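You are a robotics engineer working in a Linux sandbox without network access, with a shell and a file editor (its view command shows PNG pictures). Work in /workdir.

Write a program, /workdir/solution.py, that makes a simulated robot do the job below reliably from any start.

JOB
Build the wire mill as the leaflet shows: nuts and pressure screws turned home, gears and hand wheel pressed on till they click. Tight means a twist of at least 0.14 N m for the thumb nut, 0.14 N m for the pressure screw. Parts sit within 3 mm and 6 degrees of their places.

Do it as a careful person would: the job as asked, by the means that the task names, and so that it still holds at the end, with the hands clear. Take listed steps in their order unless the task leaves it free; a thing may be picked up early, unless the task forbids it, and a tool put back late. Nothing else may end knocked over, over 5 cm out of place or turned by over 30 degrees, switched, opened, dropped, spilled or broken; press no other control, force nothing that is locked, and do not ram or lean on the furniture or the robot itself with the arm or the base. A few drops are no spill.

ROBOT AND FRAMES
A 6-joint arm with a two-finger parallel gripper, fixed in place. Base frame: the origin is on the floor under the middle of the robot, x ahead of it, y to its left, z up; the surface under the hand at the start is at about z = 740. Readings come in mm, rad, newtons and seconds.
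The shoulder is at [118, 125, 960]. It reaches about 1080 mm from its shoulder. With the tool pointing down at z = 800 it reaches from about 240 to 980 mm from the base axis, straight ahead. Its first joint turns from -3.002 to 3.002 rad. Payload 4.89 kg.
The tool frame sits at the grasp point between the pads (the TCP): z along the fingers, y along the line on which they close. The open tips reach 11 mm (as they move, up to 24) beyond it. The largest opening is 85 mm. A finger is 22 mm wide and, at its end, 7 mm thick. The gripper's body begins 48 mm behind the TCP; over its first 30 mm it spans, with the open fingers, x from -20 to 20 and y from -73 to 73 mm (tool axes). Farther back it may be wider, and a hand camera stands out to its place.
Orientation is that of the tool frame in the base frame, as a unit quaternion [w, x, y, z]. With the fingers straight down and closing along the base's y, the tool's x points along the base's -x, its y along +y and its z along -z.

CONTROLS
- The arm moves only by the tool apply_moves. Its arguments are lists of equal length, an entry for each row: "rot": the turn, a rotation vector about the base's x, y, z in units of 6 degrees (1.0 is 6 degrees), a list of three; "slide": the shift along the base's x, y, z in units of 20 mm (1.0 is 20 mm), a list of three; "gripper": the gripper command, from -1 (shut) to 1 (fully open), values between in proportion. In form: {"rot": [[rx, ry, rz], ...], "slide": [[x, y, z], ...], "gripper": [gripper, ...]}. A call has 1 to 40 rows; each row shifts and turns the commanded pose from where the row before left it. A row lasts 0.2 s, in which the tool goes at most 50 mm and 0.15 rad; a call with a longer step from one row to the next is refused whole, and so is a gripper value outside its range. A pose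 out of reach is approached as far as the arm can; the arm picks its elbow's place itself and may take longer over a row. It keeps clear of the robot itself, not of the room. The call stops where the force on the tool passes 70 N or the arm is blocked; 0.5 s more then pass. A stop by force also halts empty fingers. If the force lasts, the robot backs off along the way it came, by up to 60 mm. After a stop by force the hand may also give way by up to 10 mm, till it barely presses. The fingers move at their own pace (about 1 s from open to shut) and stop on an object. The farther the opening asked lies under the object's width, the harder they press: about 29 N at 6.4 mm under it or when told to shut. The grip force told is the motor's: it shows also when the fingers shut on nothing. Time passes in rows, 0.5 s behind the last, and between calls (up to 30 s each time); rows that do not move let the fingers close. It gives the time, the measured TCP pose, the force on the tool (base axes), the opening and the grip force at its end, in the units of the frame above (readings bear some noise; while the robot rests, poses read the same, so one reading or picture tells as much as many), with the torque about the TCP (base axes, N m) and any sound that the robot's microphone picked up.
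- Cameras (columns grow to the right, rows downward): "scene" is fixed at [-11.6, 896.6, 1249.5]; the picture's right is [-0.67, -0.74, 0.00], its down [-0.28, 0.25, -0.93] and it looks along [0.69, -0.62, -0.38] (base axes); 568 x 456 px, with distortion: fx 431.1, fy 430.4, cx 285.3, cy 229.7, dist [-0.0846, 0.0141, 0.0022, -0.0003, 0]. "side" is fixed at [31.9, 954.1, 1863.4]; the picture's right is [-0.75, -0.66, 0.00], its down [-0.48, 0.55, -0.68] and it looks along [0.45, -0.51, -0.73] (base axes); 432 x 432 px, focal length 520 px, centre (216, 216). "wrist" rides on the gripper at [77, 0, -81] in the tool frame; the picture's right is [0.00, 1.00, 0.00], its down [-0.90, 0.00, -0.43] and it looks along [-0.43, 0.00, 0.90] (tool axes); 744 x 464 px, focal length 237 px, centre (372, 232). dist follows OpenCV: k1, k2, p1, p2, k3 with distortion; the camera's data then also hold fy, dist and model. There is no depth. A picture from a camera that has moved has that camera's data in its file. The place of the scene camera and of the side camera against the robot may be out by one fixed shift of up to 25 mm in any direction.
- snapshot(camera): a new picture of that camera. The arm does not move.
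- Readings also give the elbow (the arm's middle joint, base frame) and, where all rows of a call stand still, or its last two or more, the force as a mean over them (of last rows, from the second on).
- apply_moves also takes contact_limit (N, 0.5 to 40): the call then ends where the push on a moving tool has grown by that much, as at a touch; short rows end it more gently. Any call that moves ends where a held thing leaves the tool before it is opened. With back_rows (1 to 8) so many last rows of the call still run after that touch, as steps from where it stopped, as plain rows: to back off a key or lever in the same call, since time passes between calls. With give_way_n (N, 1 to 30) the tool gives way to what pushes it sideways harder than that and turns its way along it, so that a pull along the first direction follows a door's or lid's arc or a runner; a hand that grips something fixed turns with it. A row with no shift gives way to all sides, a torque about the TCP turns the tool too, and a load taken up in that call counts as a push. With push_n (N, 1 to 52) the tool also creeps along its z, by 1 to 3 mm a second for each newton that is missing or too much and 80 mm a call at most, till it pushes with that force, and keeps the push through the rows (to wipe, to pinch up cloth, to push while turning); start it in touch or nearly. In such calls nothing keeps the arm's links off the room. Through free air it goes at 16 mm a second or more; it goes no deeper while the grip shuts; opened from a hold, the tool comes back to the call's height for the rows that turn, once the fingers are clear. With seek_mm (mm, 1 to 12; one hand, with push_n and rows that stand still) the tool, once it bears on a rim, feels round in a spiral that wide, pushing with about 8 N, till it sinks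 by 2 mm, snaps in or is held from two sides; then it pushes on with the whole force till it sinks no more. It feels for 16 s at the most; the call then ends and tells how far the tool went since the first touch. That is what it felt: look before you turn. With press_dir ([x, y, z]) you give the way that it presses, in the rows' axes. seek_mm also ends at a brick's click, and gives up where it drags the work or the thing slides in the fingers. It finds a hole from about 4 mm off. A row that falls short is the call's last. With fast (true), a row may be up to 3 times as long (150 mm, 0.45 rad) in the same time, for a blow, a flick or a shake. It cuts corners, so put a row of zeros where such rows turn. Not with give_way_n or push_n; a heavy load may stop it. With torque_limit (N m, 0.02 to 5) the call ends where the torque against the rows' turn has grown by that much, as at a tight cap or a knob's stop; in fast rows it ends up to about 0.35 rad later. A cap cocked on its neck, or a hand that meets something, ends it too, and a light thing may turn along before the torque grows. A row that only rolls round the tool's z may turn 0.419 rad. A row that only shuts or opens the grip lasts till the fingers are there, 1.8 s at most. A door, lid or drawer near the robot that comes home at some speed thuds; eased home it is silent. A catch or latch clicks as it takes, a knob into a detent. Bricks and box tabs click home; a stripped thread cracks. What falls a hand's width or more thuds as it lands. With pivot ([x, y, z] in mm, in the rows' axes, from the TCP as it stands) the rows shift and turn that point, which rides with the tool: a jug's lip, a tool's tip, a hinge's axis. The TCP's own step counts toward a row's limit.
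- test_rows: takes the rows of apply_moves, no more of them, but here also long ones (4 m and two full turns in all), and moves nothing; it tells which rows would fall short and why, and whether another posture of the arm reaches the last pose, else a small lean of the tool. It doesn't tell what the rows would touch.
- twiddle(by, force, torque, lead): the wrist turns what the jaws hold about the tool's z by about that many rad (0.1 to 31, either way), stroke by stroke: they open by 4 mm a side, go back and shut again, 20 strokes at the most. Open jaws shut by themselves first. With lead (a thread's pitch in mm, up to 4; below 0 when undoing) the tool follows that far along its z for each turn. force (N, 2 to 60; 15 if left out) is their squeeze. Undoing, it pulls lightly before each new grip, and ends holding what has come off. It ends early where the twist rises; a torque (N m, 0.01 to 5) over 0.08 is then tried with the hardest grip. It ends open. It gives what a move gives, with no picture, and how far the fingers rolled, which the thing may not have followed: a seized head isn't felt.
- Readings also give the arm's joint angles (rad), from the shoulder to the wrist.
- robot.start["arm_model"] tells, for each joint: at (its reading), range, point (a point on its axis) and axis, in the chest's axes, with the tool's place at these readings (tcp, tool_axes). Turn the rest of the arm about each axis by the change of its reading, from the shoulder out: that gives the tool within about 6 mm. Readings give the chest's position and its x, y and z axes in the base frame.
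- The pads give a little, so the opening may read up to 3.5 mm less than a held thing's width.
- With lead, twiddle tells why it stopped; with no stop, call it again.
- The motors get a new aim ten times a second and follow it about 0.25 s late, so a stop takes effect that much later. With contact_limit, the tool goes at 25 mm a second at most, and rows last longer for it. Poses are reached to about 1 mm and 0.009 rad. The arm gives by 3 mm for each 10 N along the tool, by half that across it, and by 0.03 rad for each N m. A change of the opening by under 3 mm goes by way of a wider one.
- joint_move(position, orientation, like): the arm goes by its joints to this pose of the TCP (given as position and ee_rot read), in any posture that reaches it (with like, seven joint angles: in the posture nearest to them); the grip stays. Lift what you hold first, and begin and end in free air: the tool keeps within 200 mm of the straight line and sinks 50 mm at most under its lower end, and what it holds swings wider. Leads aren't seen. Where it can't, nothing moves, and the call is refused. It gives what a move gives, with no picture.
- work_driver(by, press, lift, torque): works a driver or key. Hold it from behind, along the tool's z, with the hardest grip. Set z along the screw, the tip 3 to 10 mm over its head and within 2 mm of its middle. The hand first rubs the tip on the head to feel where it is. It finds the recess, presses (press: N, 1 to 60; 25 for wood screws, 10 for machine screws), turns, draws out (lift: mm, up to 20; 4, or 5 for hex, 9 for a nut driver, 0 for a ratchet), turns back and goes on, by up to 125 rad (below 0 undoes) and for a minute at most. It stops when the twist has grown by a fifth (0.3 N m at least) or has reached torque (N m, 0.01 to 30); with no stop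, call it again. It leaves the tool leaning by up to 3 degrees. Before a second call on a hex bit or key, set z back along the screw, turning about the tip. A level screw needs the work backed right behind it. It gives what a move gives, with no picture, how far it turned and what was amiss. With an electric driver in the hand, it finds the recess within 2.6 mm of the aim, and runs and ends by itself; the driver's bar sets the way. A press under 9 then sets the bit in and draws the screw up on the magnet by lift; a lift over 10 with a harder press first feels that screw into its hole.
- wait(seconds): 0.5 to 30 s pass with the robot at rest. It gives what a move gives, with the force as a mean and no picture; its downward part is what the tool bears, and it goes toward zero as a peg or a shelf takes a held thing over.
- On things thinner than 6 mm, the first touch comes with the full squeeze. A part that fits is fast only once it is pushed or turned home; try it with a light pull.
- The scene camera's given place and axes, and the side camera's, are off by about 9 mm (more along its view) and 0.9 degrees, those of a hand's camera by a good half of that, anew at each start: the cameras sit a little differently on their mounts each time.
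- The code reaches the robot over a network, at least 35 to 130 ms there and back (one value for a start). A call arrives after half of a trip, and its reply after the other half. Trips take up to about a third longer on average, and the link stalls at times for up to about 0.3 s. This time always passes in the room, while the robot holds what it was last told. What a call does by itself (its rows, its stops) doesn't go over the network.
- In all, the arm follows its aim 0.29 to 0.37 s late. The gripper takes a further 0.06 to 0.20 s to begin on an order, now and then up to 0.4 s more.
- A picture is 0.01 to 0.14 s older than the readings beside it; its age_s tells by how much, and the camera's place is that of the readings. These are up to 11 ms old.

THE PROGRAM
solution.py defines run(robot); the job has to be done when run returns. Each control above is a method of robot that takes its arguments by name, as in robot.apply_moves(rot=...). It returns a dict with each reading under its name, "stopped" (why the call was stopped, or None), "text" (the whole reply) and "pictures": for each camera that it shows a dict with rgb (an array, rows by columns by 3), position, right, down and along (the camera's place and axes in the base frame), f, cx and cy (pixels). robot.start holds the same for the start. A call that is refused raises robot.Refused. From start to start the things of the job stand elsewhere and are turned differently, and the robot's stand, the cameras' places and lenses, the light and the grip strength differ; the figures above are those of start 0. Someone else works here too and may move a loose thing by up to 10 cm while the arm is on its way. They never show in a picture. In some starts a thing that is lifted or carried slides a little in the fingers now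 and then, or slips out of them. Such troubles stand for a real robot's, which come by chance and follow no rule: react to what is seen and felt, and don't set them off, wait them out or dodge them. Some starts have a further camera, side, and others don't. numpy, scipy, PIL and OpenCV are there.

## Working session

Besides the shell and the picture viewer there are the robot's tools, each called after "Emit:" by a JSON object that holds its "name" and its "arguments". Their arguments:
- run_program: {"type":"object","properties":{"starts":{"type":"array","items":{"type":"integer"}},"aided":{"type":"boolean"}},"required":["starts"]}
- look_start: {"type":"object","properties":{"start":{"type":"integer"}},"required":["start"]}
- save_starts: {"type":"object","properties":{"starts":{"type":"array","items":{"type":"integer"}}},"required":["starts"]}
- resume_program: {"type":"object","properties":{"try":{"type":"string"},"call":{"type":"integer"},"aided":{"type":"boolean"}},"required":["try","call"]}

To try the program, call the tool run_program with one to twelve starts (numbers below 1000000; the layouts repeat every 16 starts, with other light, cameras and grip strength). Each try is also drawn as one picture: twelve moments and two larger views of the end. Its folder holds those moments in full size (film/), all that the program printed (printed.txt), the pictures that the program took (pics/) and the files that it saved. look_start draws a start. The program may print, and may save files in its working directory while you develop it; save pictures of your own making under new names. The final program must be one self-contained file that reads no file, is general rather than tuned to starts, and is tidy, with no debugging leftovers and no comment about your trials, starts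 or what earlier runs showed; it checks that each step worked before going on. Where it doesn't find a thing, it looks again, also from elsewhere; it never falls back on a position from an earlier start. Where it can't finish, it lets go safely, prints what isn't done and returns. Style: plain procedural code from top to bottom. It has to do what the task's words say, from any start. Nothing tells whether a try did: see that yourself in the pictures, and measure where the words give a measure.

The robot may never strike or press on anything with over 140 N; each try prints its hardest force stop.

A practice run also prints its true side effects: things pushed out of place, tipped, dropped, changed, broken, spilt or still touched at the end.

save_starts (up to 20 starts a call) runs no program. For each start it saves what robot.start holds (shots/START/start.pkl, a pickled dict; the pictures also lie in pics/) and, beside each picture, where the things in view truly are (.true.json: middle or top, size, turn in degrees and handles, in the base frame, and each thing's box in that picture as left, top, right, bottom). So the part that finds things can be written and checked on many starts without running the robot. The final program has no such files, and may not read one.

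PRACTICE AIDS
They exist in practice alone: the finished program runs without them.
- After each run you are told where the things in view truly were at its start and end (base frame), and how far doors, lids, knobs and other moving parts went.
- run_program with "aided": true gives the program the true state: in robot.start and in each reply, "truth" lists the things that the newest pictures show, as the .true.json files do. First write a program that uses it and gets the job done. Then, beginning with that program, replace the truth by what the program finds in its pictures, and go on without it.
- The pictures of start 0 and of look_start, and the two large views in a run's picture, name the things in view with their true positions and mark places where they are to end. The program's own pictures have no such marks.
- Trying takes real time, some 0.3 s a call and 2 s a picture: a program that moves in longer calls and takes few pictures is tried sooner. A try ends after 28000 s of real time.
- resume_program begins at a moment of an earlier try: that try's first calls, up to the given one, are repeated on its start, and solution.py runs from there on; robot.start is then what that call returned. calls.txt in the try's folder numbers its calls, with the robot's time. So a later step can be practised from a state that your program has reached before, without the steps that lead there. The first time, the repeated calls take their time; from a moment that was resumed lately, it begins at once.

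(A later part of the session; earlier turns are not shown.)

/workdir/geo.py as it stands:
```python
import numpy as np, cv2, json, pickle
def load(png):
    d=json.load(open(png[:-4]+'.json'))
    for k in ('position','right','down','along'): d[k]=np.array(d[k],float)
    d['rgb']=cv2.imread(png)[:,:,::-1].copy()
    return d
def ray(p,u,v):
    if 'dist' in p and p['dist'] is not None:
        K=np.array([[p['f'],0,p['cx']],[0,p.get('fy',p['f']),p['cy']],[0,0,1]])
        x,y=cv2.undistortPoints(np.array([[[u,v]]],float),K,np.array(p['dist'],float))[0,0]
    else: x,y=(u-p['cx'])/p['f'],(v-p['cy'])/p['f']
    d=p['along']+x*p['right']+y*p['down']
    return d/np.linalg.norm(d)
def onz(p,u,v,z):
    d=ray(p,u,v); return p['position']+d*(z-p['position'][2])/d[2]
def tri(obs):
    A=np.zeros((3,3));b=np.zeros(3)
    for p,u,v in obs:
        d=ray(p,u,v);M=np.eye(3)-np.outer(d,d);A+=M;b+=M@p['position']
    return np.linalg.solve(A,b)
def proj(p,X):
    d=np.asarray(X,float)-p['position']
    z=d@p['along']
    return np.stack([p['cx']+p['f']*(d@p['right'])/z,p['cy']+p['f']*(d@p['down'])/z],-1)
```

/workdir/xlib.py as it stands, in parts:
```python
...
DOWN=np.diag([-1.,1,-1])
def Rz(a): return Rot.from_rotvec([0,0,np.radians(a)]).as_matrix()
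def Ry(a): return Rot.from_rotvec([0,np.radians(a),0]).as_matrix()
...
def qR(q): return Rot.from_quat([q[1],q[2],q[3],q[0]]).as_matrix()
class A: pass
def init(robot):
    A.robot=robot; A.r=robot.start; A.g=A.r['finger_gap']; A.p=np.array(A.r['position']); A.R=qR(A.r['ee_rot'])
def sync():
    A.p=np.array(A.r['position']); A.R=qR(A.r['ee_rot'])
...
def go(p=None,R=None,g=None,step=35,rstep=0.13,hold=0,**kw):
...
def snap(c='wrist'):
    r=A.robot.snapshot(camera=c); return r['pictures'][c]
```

View /workdir/tmp/a.png

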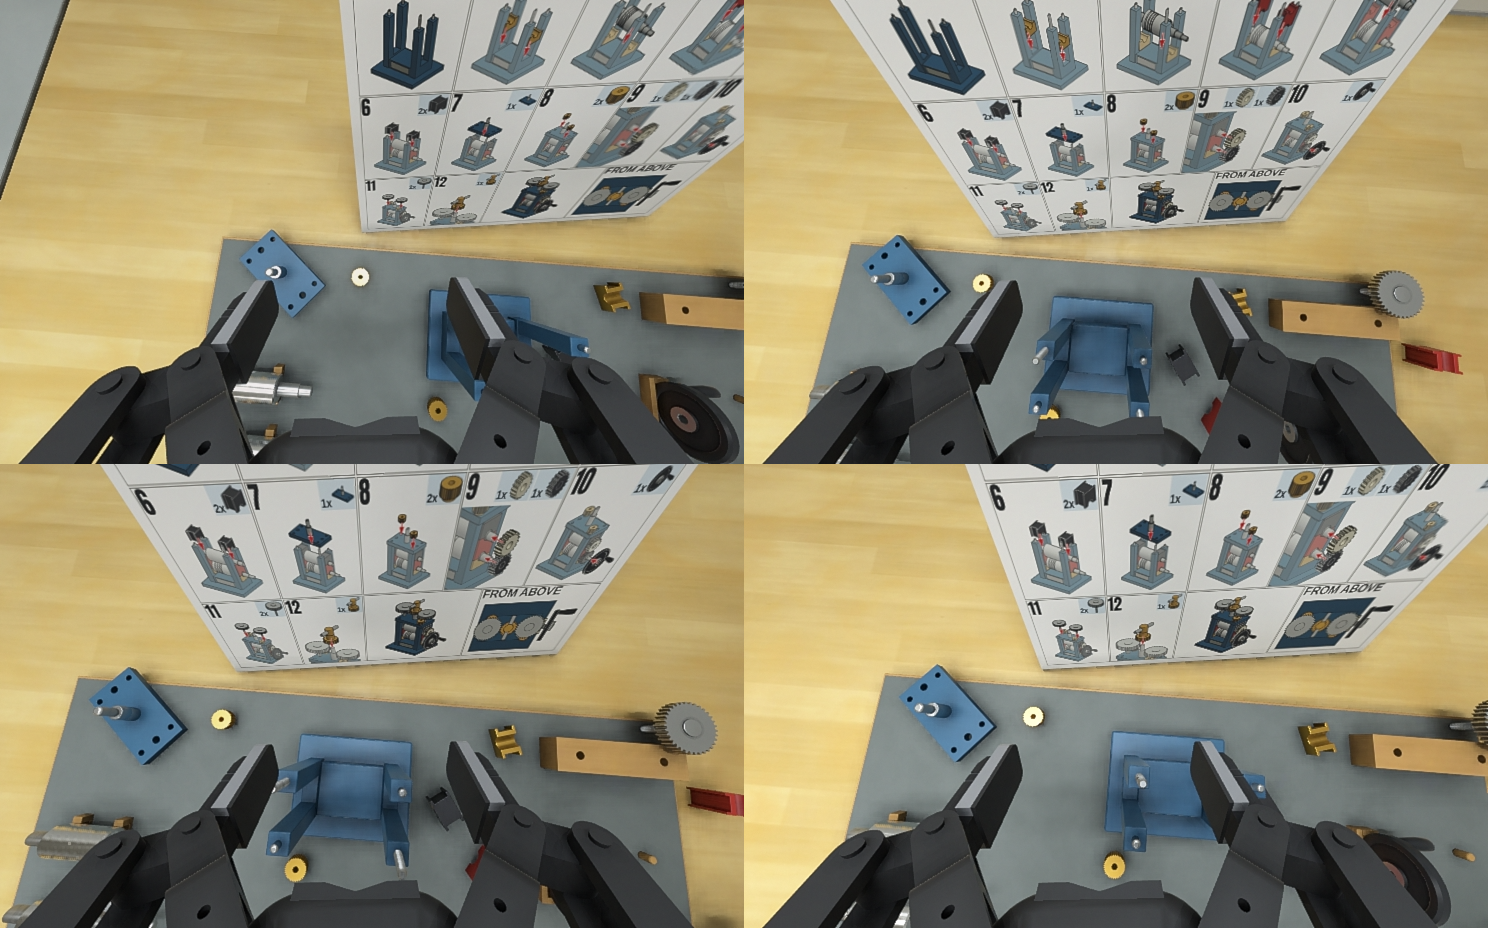

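```bash
cd /workdir; cat > solution.py <<'EOF'
import sys,os,time
sys.path.insert(0,'/workdir')
from xlib import *
def err(tag):
    r=A.r
    print(tag,np.array(r['position'])-A.p, np.degrees(Rot.from_matrix(qR(r['ee_rot'])@A.R.T).as_rotvec()),r['time_s'], r['text'][:r['text'].find('time_s')])
def run(robot):
    init(robot)
    go([600,300,1080],DOWN); err('a')
    for i in range(3): go(); err('z')
    A.r=robot.wait(seconds=1); err('w')
    for i in range(3):
        go(A.p+[30,0,0]); err('f'); go(hold=2); err('z')
    for i in range(3):
        go(A.p+[-0.5,0,0]); err('s')
    for i in range(3):
        go(A.p+[0,60,0],hold=3); err('f')
        go(A.p+[0,-60,0],hold=3); err('f')
    A.r=robot.snapshot(camera='wrist'); err('snap'); print(A.r['text'])
    go(R=Rz(90)@DOWN); err('r')
    go(R=Rz(165)@DOWN);  err('r')
    yaw=6.5
    B=Rz(yaw); o=np.array([812,325,740.]); up=B@np.array([.5,0,.866]); n=B@np.array([-.866,0,.5]); lat=B@np.array([0,1,0.])
    R=B@Ry(-45)@Rz(160)@DOWN
    go([760,300,1080],R); err('r')
    for h in (195,115,45):
        ls=(-170,-85,0,85,170) if h!=115 else (170,85,0,-85,-170)
        if h==45: R=B@Ry(-25)@Rz(160)@DOWN
        for l in ls:
            d=40 if h>50 else 62
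            t=o+up*h+lat*l+n*d
            if h==45: go(t+[0,0,70],R)
            go(t,R,hold=2,step=20,contact_limit=10) if h==45 else go(t,R,hold=2,step=20)
            err('L'); 
            if np.linalg.norm(A.p-A.r['position'])>4: print(A.r['text']); sync()
            snap()
            if h==45: go(t+[0,0,70],R)
    go(A.p+[0,0,100])
EOF
```

```text
(no output)
```

Emit:
{"name": "run_program", "arguments": {"starts": [2]}}

```text
start 2: the program crashed; ended at 26 s after 21 calls; force stops 0; side effects: none; picture: runs/004_start2/film.png
truly, at the start (base frame, mm): bronze bearing middle [451.0, 511.0, 748.0], turned -162.0 degrees; bronze bearing middle [735.0, 176.0, 760.0], turned -74.0 degrees; red spring block middle [598.0, 199.0, 768.0], turned -125.0 degrees; red spring block middle [686.0, -72.0, 756.0], turned 177.0 degrees; black pressure block middle [455.0, 79.0, 751.0], turned -36.0 degrees; black pressure block middle [657.0, 246.0, 763.0], turned -56.0 degrees; grooved roll middle [526.0, 607.0, 772.0], turned 0.0 degrees; plain roll middle [596.0, 617.0, 772.0], turned 0.0 degrees; top plate middle [733.0, 615.0, 777.0], turned -131.0 degrees; brass pinion middle [493.0, 201.0, 771.0], turned 169.0 degrees; black steel gear middle [521.0, 65.0, 767.0], turned 0.0 degrees; white nylon gear middle [521.0, 5.0, 767.0], turned 0.0 degrees; hand wheel middle [608.0, 113.0, 788.0], turned 180.0 degrees; thumb nut middle [584.0, 402.0, 759.0], turned -115.0 degrees; pressure screw middle [763.0, 4.0, 775.0], turned -53.0 degrees; thumb nut middle [735.0, 509.0, 759.0], turned 71.0 degrees
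truly, at the end (base frame, mm): bronze bearing middle [451.0, 511.0, 748.0], turned -162.0 degrees; bronze bearing middle [735.0, 176.0, 760.0], turned -74.0 degrees; red spring block middle [598.0, 199.0, 768.0], turned -125.0 degrees; red spring block middle [686.0, -72.0, 756.0], turned 177.0 degrees; black pressure block middle [455.0, 79.0, 751.0], turned -36.0 degrees; black pressure block middle [657.0, 246.0, 763.0], turned -56.0 degrees; grooved roll middle [526.0, 607.0, 772.0], turned 0.0 degrees; plain roll middle [596.0, 617.0, 772.0], turned 0.0 degrees; top plate middle [733.0, 615.0, 777.0], turned -131.0 degrees; brass pinion middle [493.0, 201.0, 771.0], turned 169.0 degrees; black steel gear middle [521.0, 65.0, 767.0], turned 0.0 degrees; white nylon gear middle [521.0, 5.0, 767.0], turned 0.0 degrees; hand wheel middle [608.0, 113.0, 788.0], turned 180.0 degrees; thumb nut middle [584.0, 402.0, 759.0], turned -115.0 degrees; pressure screw middle [763.0, 4.0, 775.0], turned -53.0 degrees; thumb nut middle [735.0, 509.0, 759.0], turned 71.0 degrees
a [-1.3  1.9  0.1] [-0.11  0.    0.  ] 1.8 
z [-1.4  1.8  0. ] [0. 0. 0.] 2.6 
z [-1.4  1.8  0.1] [0. 0. 0.] 3.5 
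z [-1.4  1.8  0. ] [0. 0. 0.] 4.4 
w [-1.4  1.8  0. ] [0. 0. 0.] 6.0 
f [-2.3  1.3  0.6] [0.   0.11 0.  ] 6.9 
z [-2.3  1.4  0.7] [0. 0. 0.] 8.2 
f [-0.7  0.6  0. ] [0.   0.11 0.  ] 9.1 
z [-0.8  0.5  0.2] [0. 0. 0.] 10.4 
f [-0.7  1.1  0.2] [0.   0.11 0.  ] 11.3 
z [-0.9  1.1  0.1] [0. 0. 0.] 12.6 
s [0.5 0.3 0. ] [0. 0. 0.] 13.5 
s [ 0.3 -0.5  0. ] [0. 0. 0.] 14.4 
s [0.  0.4 0.1] [0. 0. 0.] 15.3 
f [-1.1  1.4  0.4] [0. 0. 0.] 17.0 
f [-0.4 -1.7  0.1] [0. 0. 0.] 18.7 
f [-0.5 -0.3  0.4] [0. 0. 0.] 20.4 
f [ 0.  -0.8 -1.1] [0. 0. 0.] 22.1 
f [ 0.1 -1.1  0.6] [0. 0. 0.] 23.8 
f [-1.8 -0.7  1.2] [0. 0. 0.] 25.5 
Traceback (most recent call last):
  File "solution.py", line 19, in run
    A.r=robot.snapshot(camera='wrist'); err('snap'); print(A.r['text'])
                                        ~~~^^^^^^^^
  File "solution.py", line 6, in err
    print(tag,np.array(r['position'])-A.p, np.degrees(Rot.from_matrix(qR(r['ee_rot'])@A.R.T).as_rotvec()),r['time_s'], r['text'][:r['text'].find('time_s')])
                       ~^^^^^^^^^^^^
KeyError: 'position'
```

```bash
cd /workdir; python3 - <<'EOF'
s=open('solution.py').read()
a=s.index("    for i in range(3): go(); err('z')"); b=s.index("    go(R=Rz(90)@DOWN)")
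s=s[:a]+'''    rng=np.random.default_rng(0)
    for L in (0.3,1,3,10,30):
        E=[]
        for i in range(8):
            d=rng.normal(size=3); d*=L/np.linalg.norm(d)
            go(A.p+d); E.append(np.array(A.r['position'])-A.p)
        print(L,np.array(E).T)
'''+s[b:]
open('solution.py','w').write(s)
EOF
```

```text
(no output)
```

Emit:
{"name": "run_program", "arguments": {"starts": [2], "aided": true}}

```text
start 2: the program ran to its end; ended at 103 s after 85 calls; force stops 0; side effects: none; picture: runs/005_start2/film.png
truly, at the start (base frame, mm): bronze bearing middle [451.0, 511.0, 748.0], turned -162.0 degrees; bronze bearing middle [735.0, 176.0, 760.0], turned -74.0 degrees; red spring block middle [598.0, 199.0, 768.0], turned -125.0 degrees; red spring block middle [686.0, -72.0, 756.0], turned 177.0 degrees; black pressure block middle [455.0, 79.0, 751.0], turned -36.0 degrees; black pressure block middle [657.0, 246.0, 763.0], turned -56.0 degrees; grooved roll middle [526.0, 607.0, 772.0], turned 0.0 degrees; plain roll middle [596.0, 617.0, 772.0], turned 0.0 degrees; top plate middle [733.0, 615.0, 777.0], turned -131.0 degrees; brass pinion middle [493.0, 201.0, 771.0], turned 169.0 degrees; black steel gear middle [521.0, 65.0, 767.0], turned 0.0 degrees; white nylon gear middle [521.0, 5.0, 767.0], turned 0.0 degrees; hand wheel middle [608.0, 113.0, 788.0], turned 180.0 degrees; thumb nut middle [584.0, 402.0, 759.0], turned -115.0 degrees; pressure screw middle [763.0, 4.0, 775.0], turned -53.0 degrees; thumb nut middle [735.0, 509.0, 759.0], turned 71.0 degrees
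truly, at the end (base frame, mm): bronze bearing middle [451.0, 511.0, 748.0], turned -162.0 degrees; bronze bearing middle [735.0, 176.0, 760.0], turned -74.0 degrees; red spring block middle [598.0, 199.0, 768.0], turned -125.0 degrees; red spring block middle [686.0, -72.0, 756.0], turned 177.0 degrees; black pressure block middle [455.0, 79.0, 751.0], turned -36.0 degrees; black pressure block middle [657.0, 246.0, 763.0], turned -56.0 degrees; grooved roll middle [526.0, 607.0, 772.0], turned 0.0 degrees; plain roll middle [596.0, 617.0, 772.0], turned 0.0 degrees; top plate middle [733.0, 615.0, 777.0], turned -131.0 degrees; brass pinion middle [493.0, 201.0, 771.0], turned 169.0 degrees; black steel gear middle [521.0, 65.0, 767.0], turned 0.0 degrees; white nylon gear middle [521.0, 5.0, 767.0], turned 0.0 degrees; hand wheel middle [608.0, 113.0, 788.0], turned 180.0 degrees; thumb nut middle [584.0, 402.0, 759.0], turned -115.0 degrees; pressure screw middle [763.0, 4.0, 775.0], turned -53.0 degrees; thumb nut middle [735.0, 509.0, 759.0], turned 71.0 degrees
a [-1.3  1.9  0.1] [-0.11  0.    0.  ] 1.8 
0.3 [[-0.66 -1.8  -1.23 -0.96 -0.69 -0.37 -0.08 -0.34]
 [ 1.36  0.8   1.24  1.38  1.4   0.27  0.89  1.02]
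 [-0.09  0.95  0.97  0.96  1.1  -0.    0.23  0.26]]
1 [[-0.41  0.57  0.03 -0.66 -0.12  0.07 -0.78  0.15]
 [ 1.74  0.58  1.08  0.76  0.79  0.7   0.3   0.41]
 [-0.3   0.69  0.04 -0.48 -0.14  0.24  0.08  0.08]]
3 [[-1.05 -0.61 -0.58 -0.35 -0.43 -0.24 -0.24 -0.08]
 [-0.14 -0.73 -0.37 -0.64  0.3  -0.62 -0.05 -0.22]
 [-0.39  0.47 -0.44  0.06 -0.47 -0.18  0.34  0.15]]
10 [[-0.31 -1.05 -1.2  -1.39 -2.38 -1.92 -2.48 -1.39]
 [-0.17 -0.09  0.66  0.12  0.53 -0.43 -0.33 -0.76]
 [ 0.16  0.71 -0.13  0.56 -0.62  0.2  -0.89 -1.68]]
30 [[-0.97 -0.15  0.98 -0.08  0.47  0.62 -0.76  0.42]
 [ 0.07 -0.27 -0.35 -0.91 -2.23 -0.84  0.43  2.72]
 [-0.35  0.14  1.16 -0.85 -0.64 -1.11 -0.71  0.2 ]]
r [-0.28  0.62  0.6 ] [ 0.08  0.08 -0.16] 41.0 
r [-0.58  0.62  0.4 ] [-0.1   0.13  0.18] 43.9 
r [-1.3 -0.8 -0.7] [-0.09  0.32 -0.19] 46.2 
L [1.1  0.79 1.03] [-0.04  0.19 -0.05] 49.9 
L [-0.58 -0.86  1.73] [-0.06  0.09 -0.06] 52.1 
L [ 0.44 -0.32  0.73] [-0.15  0.21 -0.09] 54.2 
L [-0.23  0.13 -0.87] [-0.15  0.21 -0.09] 56.4 
L [0.79 1.18 1.03] [-0.15  0.21 -0.09] 58.6 
L [1.23 1.5  1.31] [-0.16  0.1  -0.1 ] 60.6 
L [1.01 0.76 1.71] [ 0.06  0.03 -0.03] 62.7 
L [-0.31 -0.69  0.91] [0.01 0.06 0.09] 64.9 
L [ 1.06 -0.03 -0.39] [0.01 0.06 0.09] 67.1 
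L [ 1.44 -0.98 -0.79] [0.01 0.06 0.09] 69.2 
L [ 0.35  1.24 -0.17] [-0.07 -0.01 -0.04] 74.6 
L [-0.53  0.08 -1.17] [-0.07 -0.01 -0.04] 81.0 
L [-1.41  0.23  0.73] [-0.07 -0.01 -0.04] 87.3 
L [ 0.11 -0.02  0.13] [-0.17  0.11 -0.06] 93.7 
L [ 0.44  1.22 -1.17] [-0.07 -0.01 -0.04] 100.2
```

```bash
cd /workdir; cat > tmp/leaf.py <<'EOF'
import sys; sys.path.insert(0,'/workdir')
from geo import *; from xlib import *; import glob
B=Rz(6.5); o=np.array([812,325,740.]); up=B@np.array([.5,0,.866]); lat=B@np.array([0,1,0.])
fs=sorted(glob.glob('runs/005_start2/pics/*_wrist.png'))[1:]
S=5
tiles=[]
for i,f in enumerate(fs):
    p=load(f)
    c=p['position']; l0=(c-o)@lat; h0=(c-o)@up
    hs=h0+(5 if i<10 else -10)-np.arange(0,115*S)/S; ls=l0+75-np.arange(0,130*S)/S+ (20 if True else 0)
    X=o+hs[:,None,None]*up+ls[None,:,None]*lat
    uv=proj(p,X).astype(np.float32)
    tiles.append(cv2.remap(p['rgb'][:,:,::-1],uv[...,0],uv[...,1],cv2.INTER_CUBIC))
for k in range(3):
    t=tiles[k*5:k*5+5]
    if k!=1: t=t[::-1]
    t.append(t[0]*0)
    cv2.imwrite(f'tmp/leaf{k}.png',np.vstack([np.hstack(t[:3]),np.hstack(t[3:])]))
EOF
python3 tmp/leaf.py
```

```text
(no output)
```

View /workdir/tmp/leaf0.png

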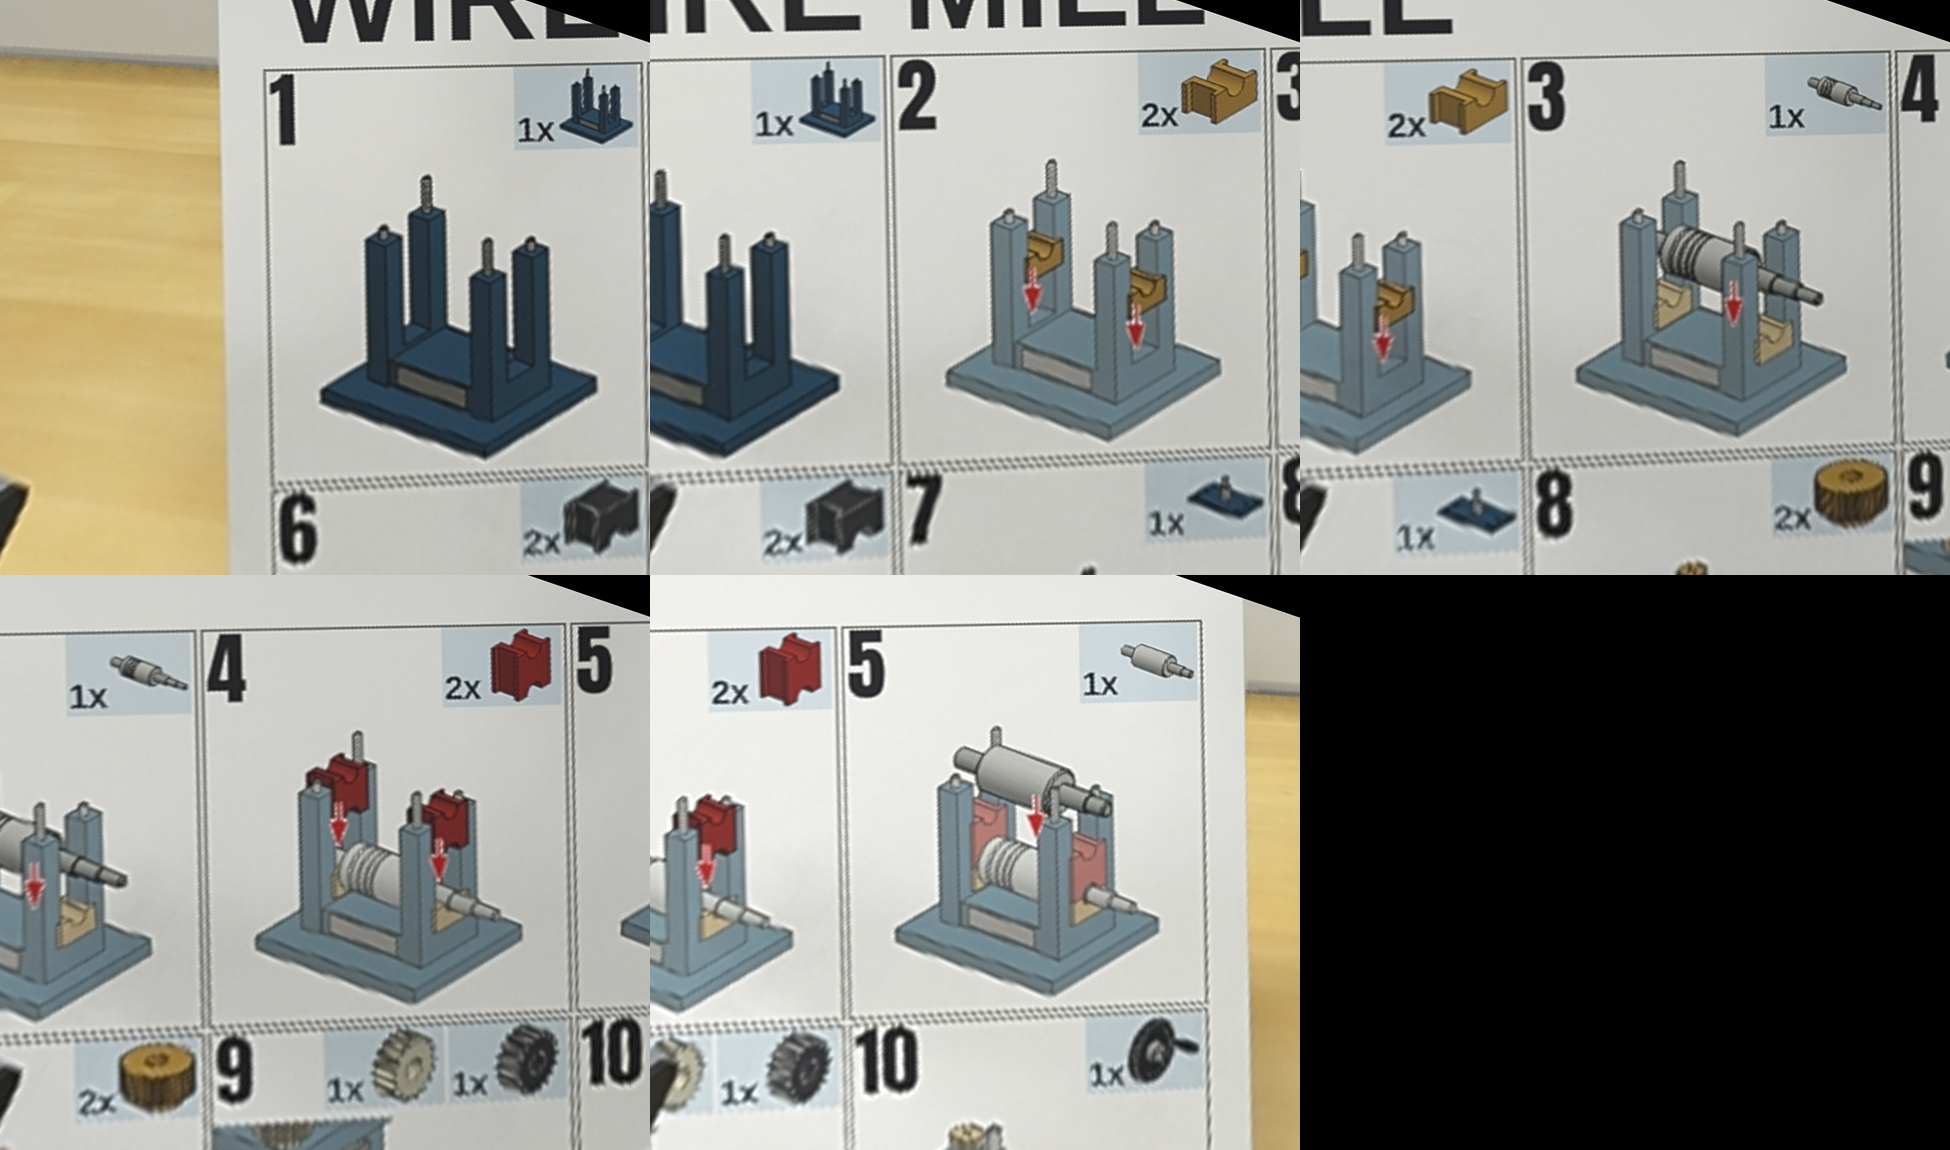

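View /workdir/tmp/leaf1.png

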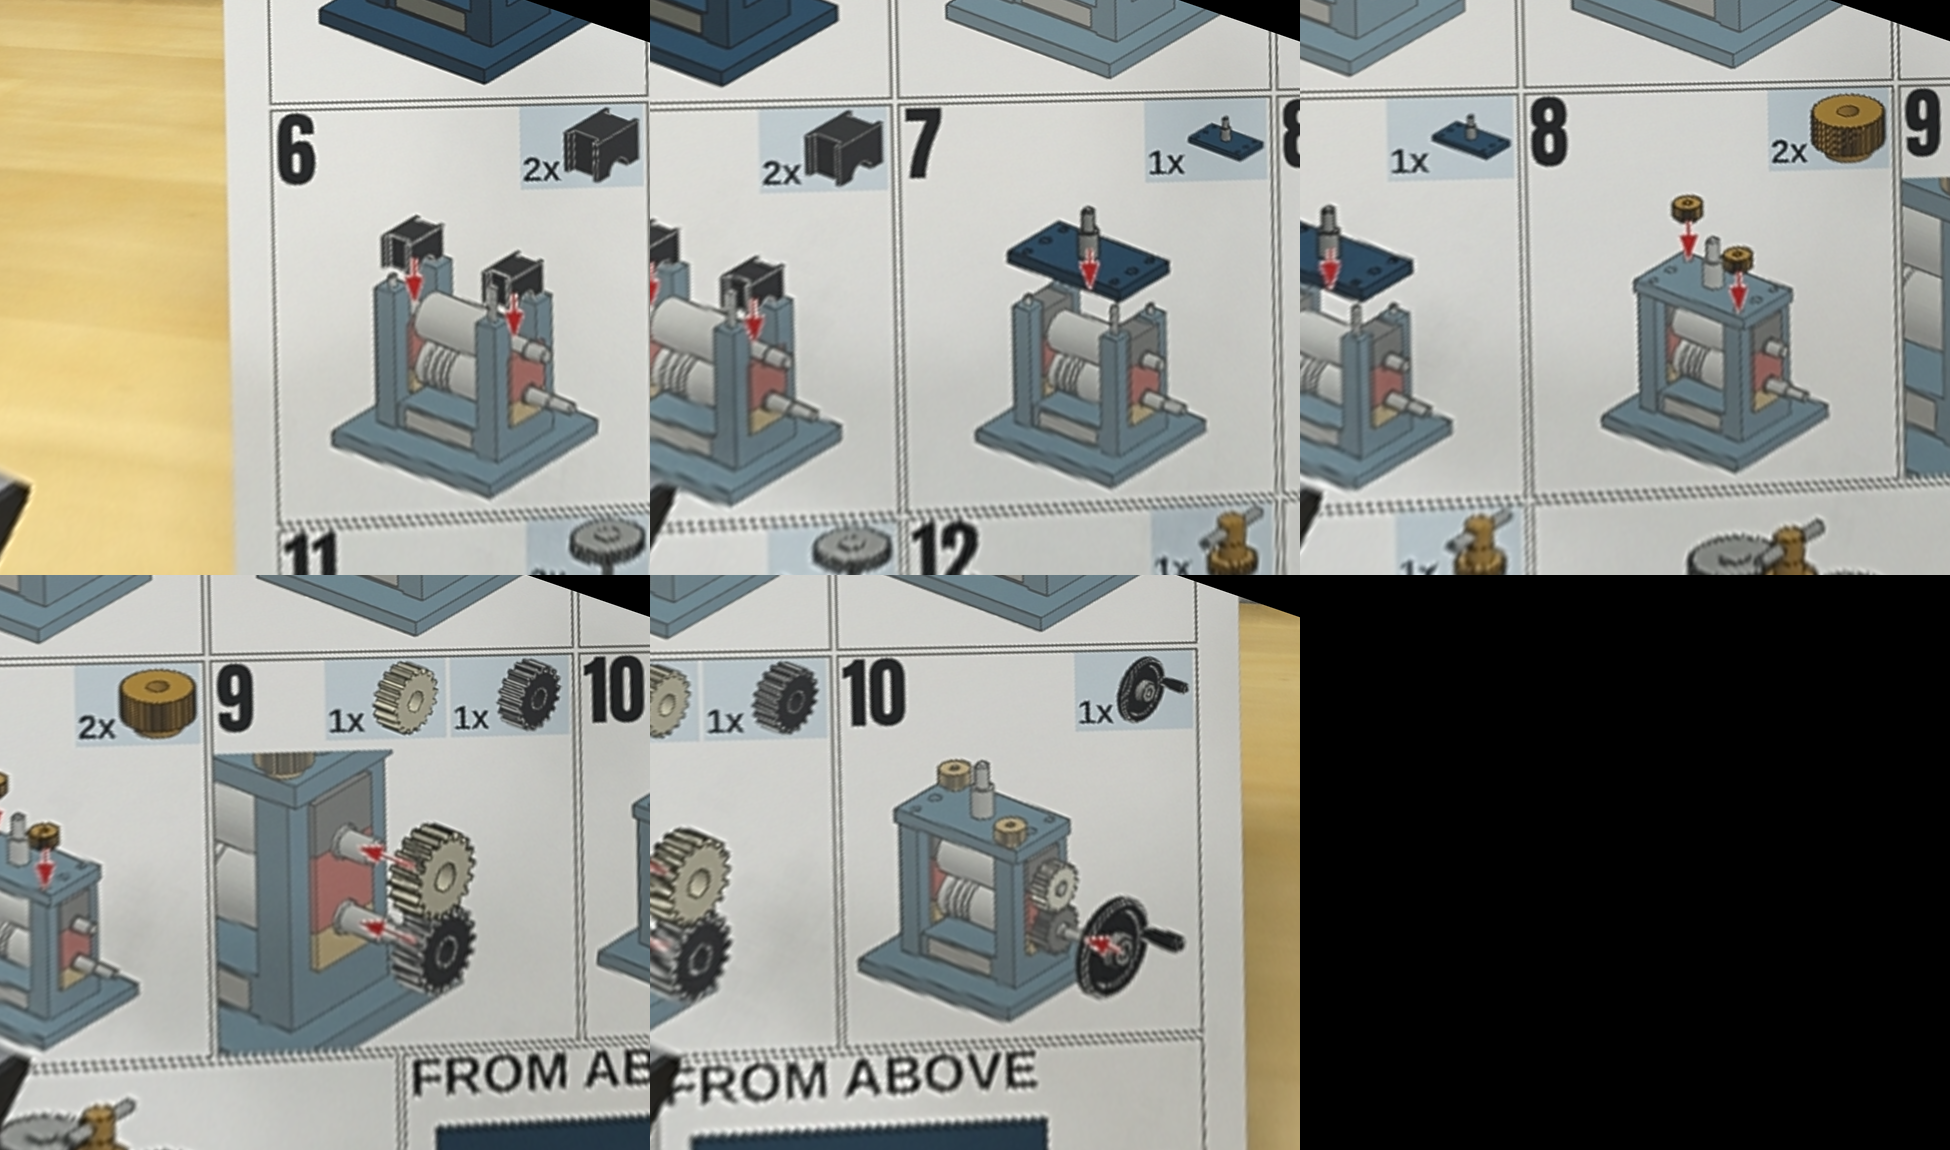

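View /workdir/tmp/leaf2.png

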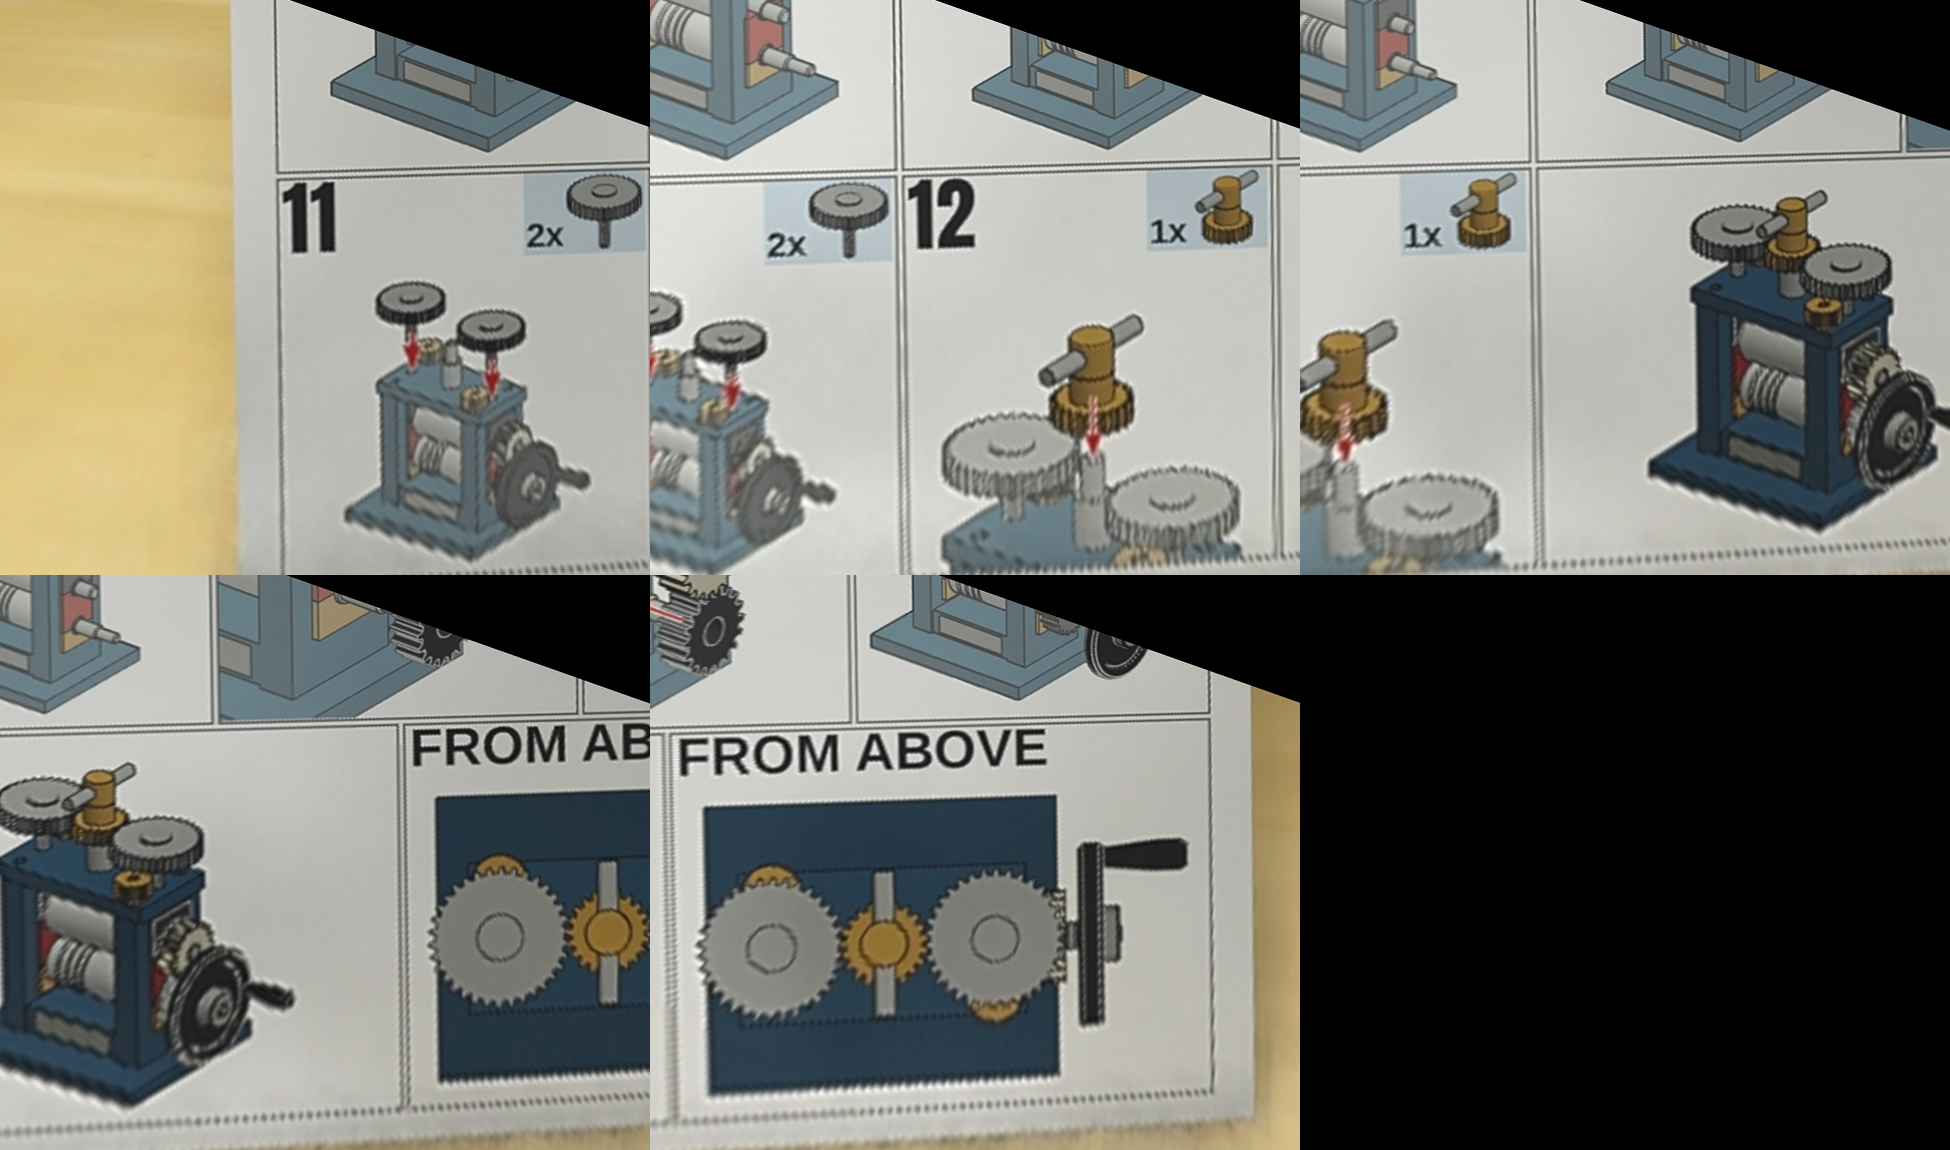

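```bash
cd /workdir
cat >> xlib.py <<'EOF'
CAM=np.array([77,0,-81.])
def view(target,dist,az,tilt,off=0):
    """tool pose: camera at dist from target. az: yaw of tool; tilt: tool pitched so that it points forward (away from camera side); off: target's angle from the tool axis direction"""
    R=Rz(az)@Ry(-tilt)@DOWN
    a=np.radians(off); d=R@np.array([-np.sin(a),0,np.cos(a)])
    return np.array(target)-d*dist-R@CAM,R
def safe(p,R,ztop=1000):
    if A.p[2]<ztop: go([A.p[0],A.p[1],ztop])
    y0=np.degrees(np.arctan2(-A.R[1,0],-A.R[0,0])); y1=np.degrees(np.arctan2(-R[1,0],-R[0,0]))
    if abs(y1-y0)>170: go(R=Rz((y0+y1)/2)@DOWN)
    go([p[0],p[1],max(ztop,p[2])],R); go(p,hold=1)
    if np.linalg.norm(A.p-A.r['position'])>5: print('SHORT',A.r['text']); sync()
EOF
cat > solution.py <<'EOF'
import sys,os,time
sys.path.insert(0,'/workdir')
from xlib import *
def run(robot):
    init(robot)
    go([560,340,1000],DOWN)
    F=np.array([665,340,820.])
    for az,tilt,dist,off in [(0,0,230,5),(0,25,190,5),(0,45,200,0),(0,62,210,0),(45,30,200,5),(90,0,230,5),(90,30,200,5),(90,55,210,0),(135,0,230,20),(165,0,230,15),(165,0,230,0),(-45,30,200,5),(-90,55,210,0),(-90,30,200,5),(-90,0,230,5),(-135,0,230,20)]:
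        p,R=view(F,dist,az,tilt,off); print(az,tilt,p)
        if p[2]<905 and np.hypot(*(p-F)[:2])<90: p[2]=905
        safe(p,R,930); snap()
    for name,c in [('bear',[451,511,748]),('red',[598,199,768]),('black',[455,79,751]),('nut',[584,402,759]),('pinion',[493,201,771]),('gear',[521,35,767]),('wheel',[608,113,788]),('roll',[560,610,772]),('plate',[733,615,770]),('screw',[763,4,775])]:
        for az,tilt,dist,off in [(0,0,150,0),(0,40,130,0),(90,40,130,0),(-90,40,130,0)]:
            p,R=view(c,dist,az,tilt,off)
            p[2]=max(p[2],{'wheel':850,'screw':825,'plate':820}.get(name,815))
            if name in('red','nut') and tilt: p[2]=max(p[2],835)
            if name=='nut' and az==90: continue
            if name=='red' and az!=0: continue
            if name=='pinion' and az==90: p[2]+=10
            safe(p,R,930); snap(); print(name,az,tilt,p,A.r['stopped'])
    go(A.p+[0,0,100])
EOF
```

```text
(no output)
```

Emit:
{"name": "run_program", "arguments": {"starts": [2], "aided": true}}

```text
start 2: the program ran to its end; ended at 293 s after 206 calls; force stops 0; side effects: none; picture: runs/006_start2/film.png
truly, at the start (base frame, mm): bronze bearing middle [451.0, 511.0, 748.0], turned -162.0 degrees; bronze bearing middle [735.0, 176.0, 760.0], turned -74.0 degrees; red spring block middle [598.0, 199.0, 768.0], turned -125.0 degrees; red spring block middle [686.0, -72.0, 756.0], turned 177.0 degrees; black pressure block middle [455.0, 79.0, 751.0], turned -36.0 degrees; black pressure block middle [657.0, 246.0, 763.0], turned -56.0 degrees; grooved roll middle [526.0, 607.0, 772.0], turned 0.0 degrees; plain roll middle [596.0, 617.0, 772.0], turned 0.0 degrees; top plate middle [733.0, 615.0, 777.0], turned -131.0 degrees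; brass pinion middle [493.0, 201.0, 771.0], turned 169.0 degrees; black steel gear middle [521.0, 65.0, 767.0], turned 0.0 degrees; white nylon gear middle [521.0, 5.0, 767.0], turned 0.0 degrees; hand wheel middle [608.0, 113.0, 788.0], turned 180.0 degrees; thumb nut middle [584.0, 402.0, 759.0], turned -115.0 degrees; pressure screw middle [763.0, 4.0, 775.0], turned -53.0 degrees; thumb nut middle [735.0, 509.0, 759.0], turned 71.0 degrees
truly, at the end (base frame, mm): bronze bearing middle [451.0, 511.0, 748.0], turned -162.0 degrees; bronze bearing middle [735.0, 176.0, 760.0], turned -74.0 degrees; red spring block middle [598.0, 199.0, 768.0], turned -125.0 degrees; red spring block middle [686.0, -72.0, 756.0], turned 177.0 degrees; black pressure block middle [455.0, 79.0, 751.0], turned -36.0 degrees; black pressure block middle [657.0, 246.0, 763.0], turned -56.0 degrees; grooved roll middle [526.0, 607.0, 772.0], turned 0.0 degrees; plain roll middle [596.0, 617.0, 772.0], turned 0.0 degrees; top plate middle [733.0, 615.0, 777.0], turned -131.0 degrees; brass pinion middle [493.0, 201.0, 771.0], turned 169.0 degrees; black steel gear middle [521.0, 65.0, 767.0], turned 0.0 degrees; white nylon gear middle [521.0, 5.0, 767.0], turned 0.0 degrees; hand wheel middle [608.0, 113.0, 788.0], turned 180.0 degrees; thumb nut middle [584.0, 402.0, 759.0], turned -115.0 degrees; pressure screw middle [763.0, 4.0, 775.0], turned -53.0 degrees; thumb nut middle [735.0, 509.0, 759.0], turned 71.0 degrees
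 None
gear 0 0 [598.  35. 836.] None
gear 0 40 [548.49  35.   854.03] None
gear 90 40 [521.    62.49 854.03] None
gear -90 40 [521.     7.51 854.03] None
wheel 0 0 [685. 113. 857.] None
wheel 0 40 [635.49 113.   875.03] None
SHORT time_s: 204.2
position: [610.4, 136.5, 872.3]
ee_rot: [-0.242, 0.666, -0.664, -0.239]
contact_force: [0.0, 0.7, 0.0]
ft_torque: [-0.04, 0.01, 0.01]
finger_gap: 85.3
grip_force: 0.1
joint angles: [-0.279, 0.377, 0.0, 1.97, 2.124, 0.908, -1.93]
elbow: [210.9, -35.1, 1355.0]
joints allow a turn about the tool's z of: [4.887, -1.047]
chest position: [-0.1, 0.0, 960.1]
chest axes: [[1.0, 0.0, 0.0], [0.0, 1.0, 0.0], [0.0, 0.0, 1.0]]
wheel 90 40 [608.   140.49 875.03] None
SHORT time_s: 213.6
position: [606.0, 89.8, 877.1]
ee_rot: [0.243, 0.665, 0.664, -0.239]
contact_force: [-0.2, 0.2, -0.1]
ft_torque: [0.0, 0.02, 0.01]
finger_gap: 85.3
grip_force: 0.0
joint angles: [0.197, 0.466, 0.0, 1.834, 2.145, 2.253, 1.824]
elbow: [247.4, 45.6, 1343.3]
joints allow a turn about the tool's z of: [1.222, -4.887]
chest position: [-0.1, 0.0, 960.1]
chest axes: [[1.0, 0.0, 0.0], [0.0, 1.0, 0.0], [0.0, 0.0, 1.0]]
wheel -90 40 [608.    85.51 875.03] None
roll 0 0 [637. 610. 841.] None
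roll 0 40 [587.49 610.   859.03] None
roll 90 40 [560.   637.49 859.03] None
roll -90 40 [560.   582.51 859.03] None
SHORT time_s: 245.6
position: [702.5, 601.1, 837.7]
ee_rot: [0.107, 0.29, 0.945, -0.104]
contact_force: [-0.5, -0.3, 0.0]
ft_torque: [-0.01, -0.02, 0.02]
finger_gap: 85.3
grip_force: 0.1
joint angles: [0.679, 1.222, 0.0, 0.426, 1.593, 1.866, 1.283]
elbow: [368.2, 258.3, 1105.0]
joints allow a turn about the tool's z of: [1.745, -4.189]
chest position: [-0.1, 0.0, 960.1]
chest axes: [[1.0, 0.0, 0.0], [0.0, 1.0, 0.0], [0.0, 0.0, 1.0]]
plate 0 0 [810. 615. 839.] None
plate 0 40 [760.49 615.   857.03] None
plate 90 40 [733.   642.49 857.03] None
SHORT time_s: 264.8
position: [729.9, 620.2, 858.1]
ee_rot: [0.131, 0.142, 0.978, -0.072]
contact_force: [0.9, 0.3, 0.6]
ft_torque: [-0.03, 0.04, -0.03]
finger_gap: 85.3
grip_force: 0.1
joint angles: [0.675, 1.236, 0.0, 0.38, 1.693, 1.861, 0.953]
elbow: [368.0, 260.1, 1102.6]
joints allow a turn about the tool's z of: [2.094, -4.014]
chest position: [-0.1, 0.0, 960.1]
chest axes: [[1.0, 0.0, 0.0], [0.0, 1.0, 0.0], [0.0, 0.0, 1.0]]
plate -90 40 [733.   587.51 857.03] None
screw 0 0 [840.   4. 844.] None
screw 0 40 [790.49   4.   862.03] None
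screw 90 40 [763.    31.49 862.03] None
screw -90 40 [763.   -23.49 862.03] None
```

```bash
cd /workdir; cat > mont.py <<'EOF'
import cv2,numpy as np,sys
def mont(ims,cols,out,scale=1,labels=None):
    ims=[cv2.resize(i,None,fx=scale,fy=scale,interpolation=cv2.INTER_CUBIC if scale>1 else cv2.INTER_AREA) if scale!=1 else i.copy() for i in ims]
    h=max(i.shape[0] for i in ims); w=max(i.shape[1] for i in ims)
    rows=(len(ims)+cols-1)//cols
    M=np.zeros((rows*h,cols*w,3),np.uint8)
    for k,i in enumerate(ims):
        M[k//cols*h:k//cols*h+i.shape[0],k%cols*w:k%cols*w+i.shape[1]]=i
        if labels: cv2.putText(M,str(labels[k]),(k%cols*w+3,k//cols*h+14),0,0.45,(0,255,255),1)
    cv2.imwrite(out,M)
EOF
python3 -c "
from mont import *; import glob
fs=sorted(glob.glob('runs/006_start2/pics/*_wrist.png'))[1:]
print(len(fs))
mont([cv2.imread(fs[k])[0:300,222:522] for k in (0,1,3,4,7,12)],3,'tmp/a.png',2.0,[0,1,3,4,7,12])"
```

```text
53
```

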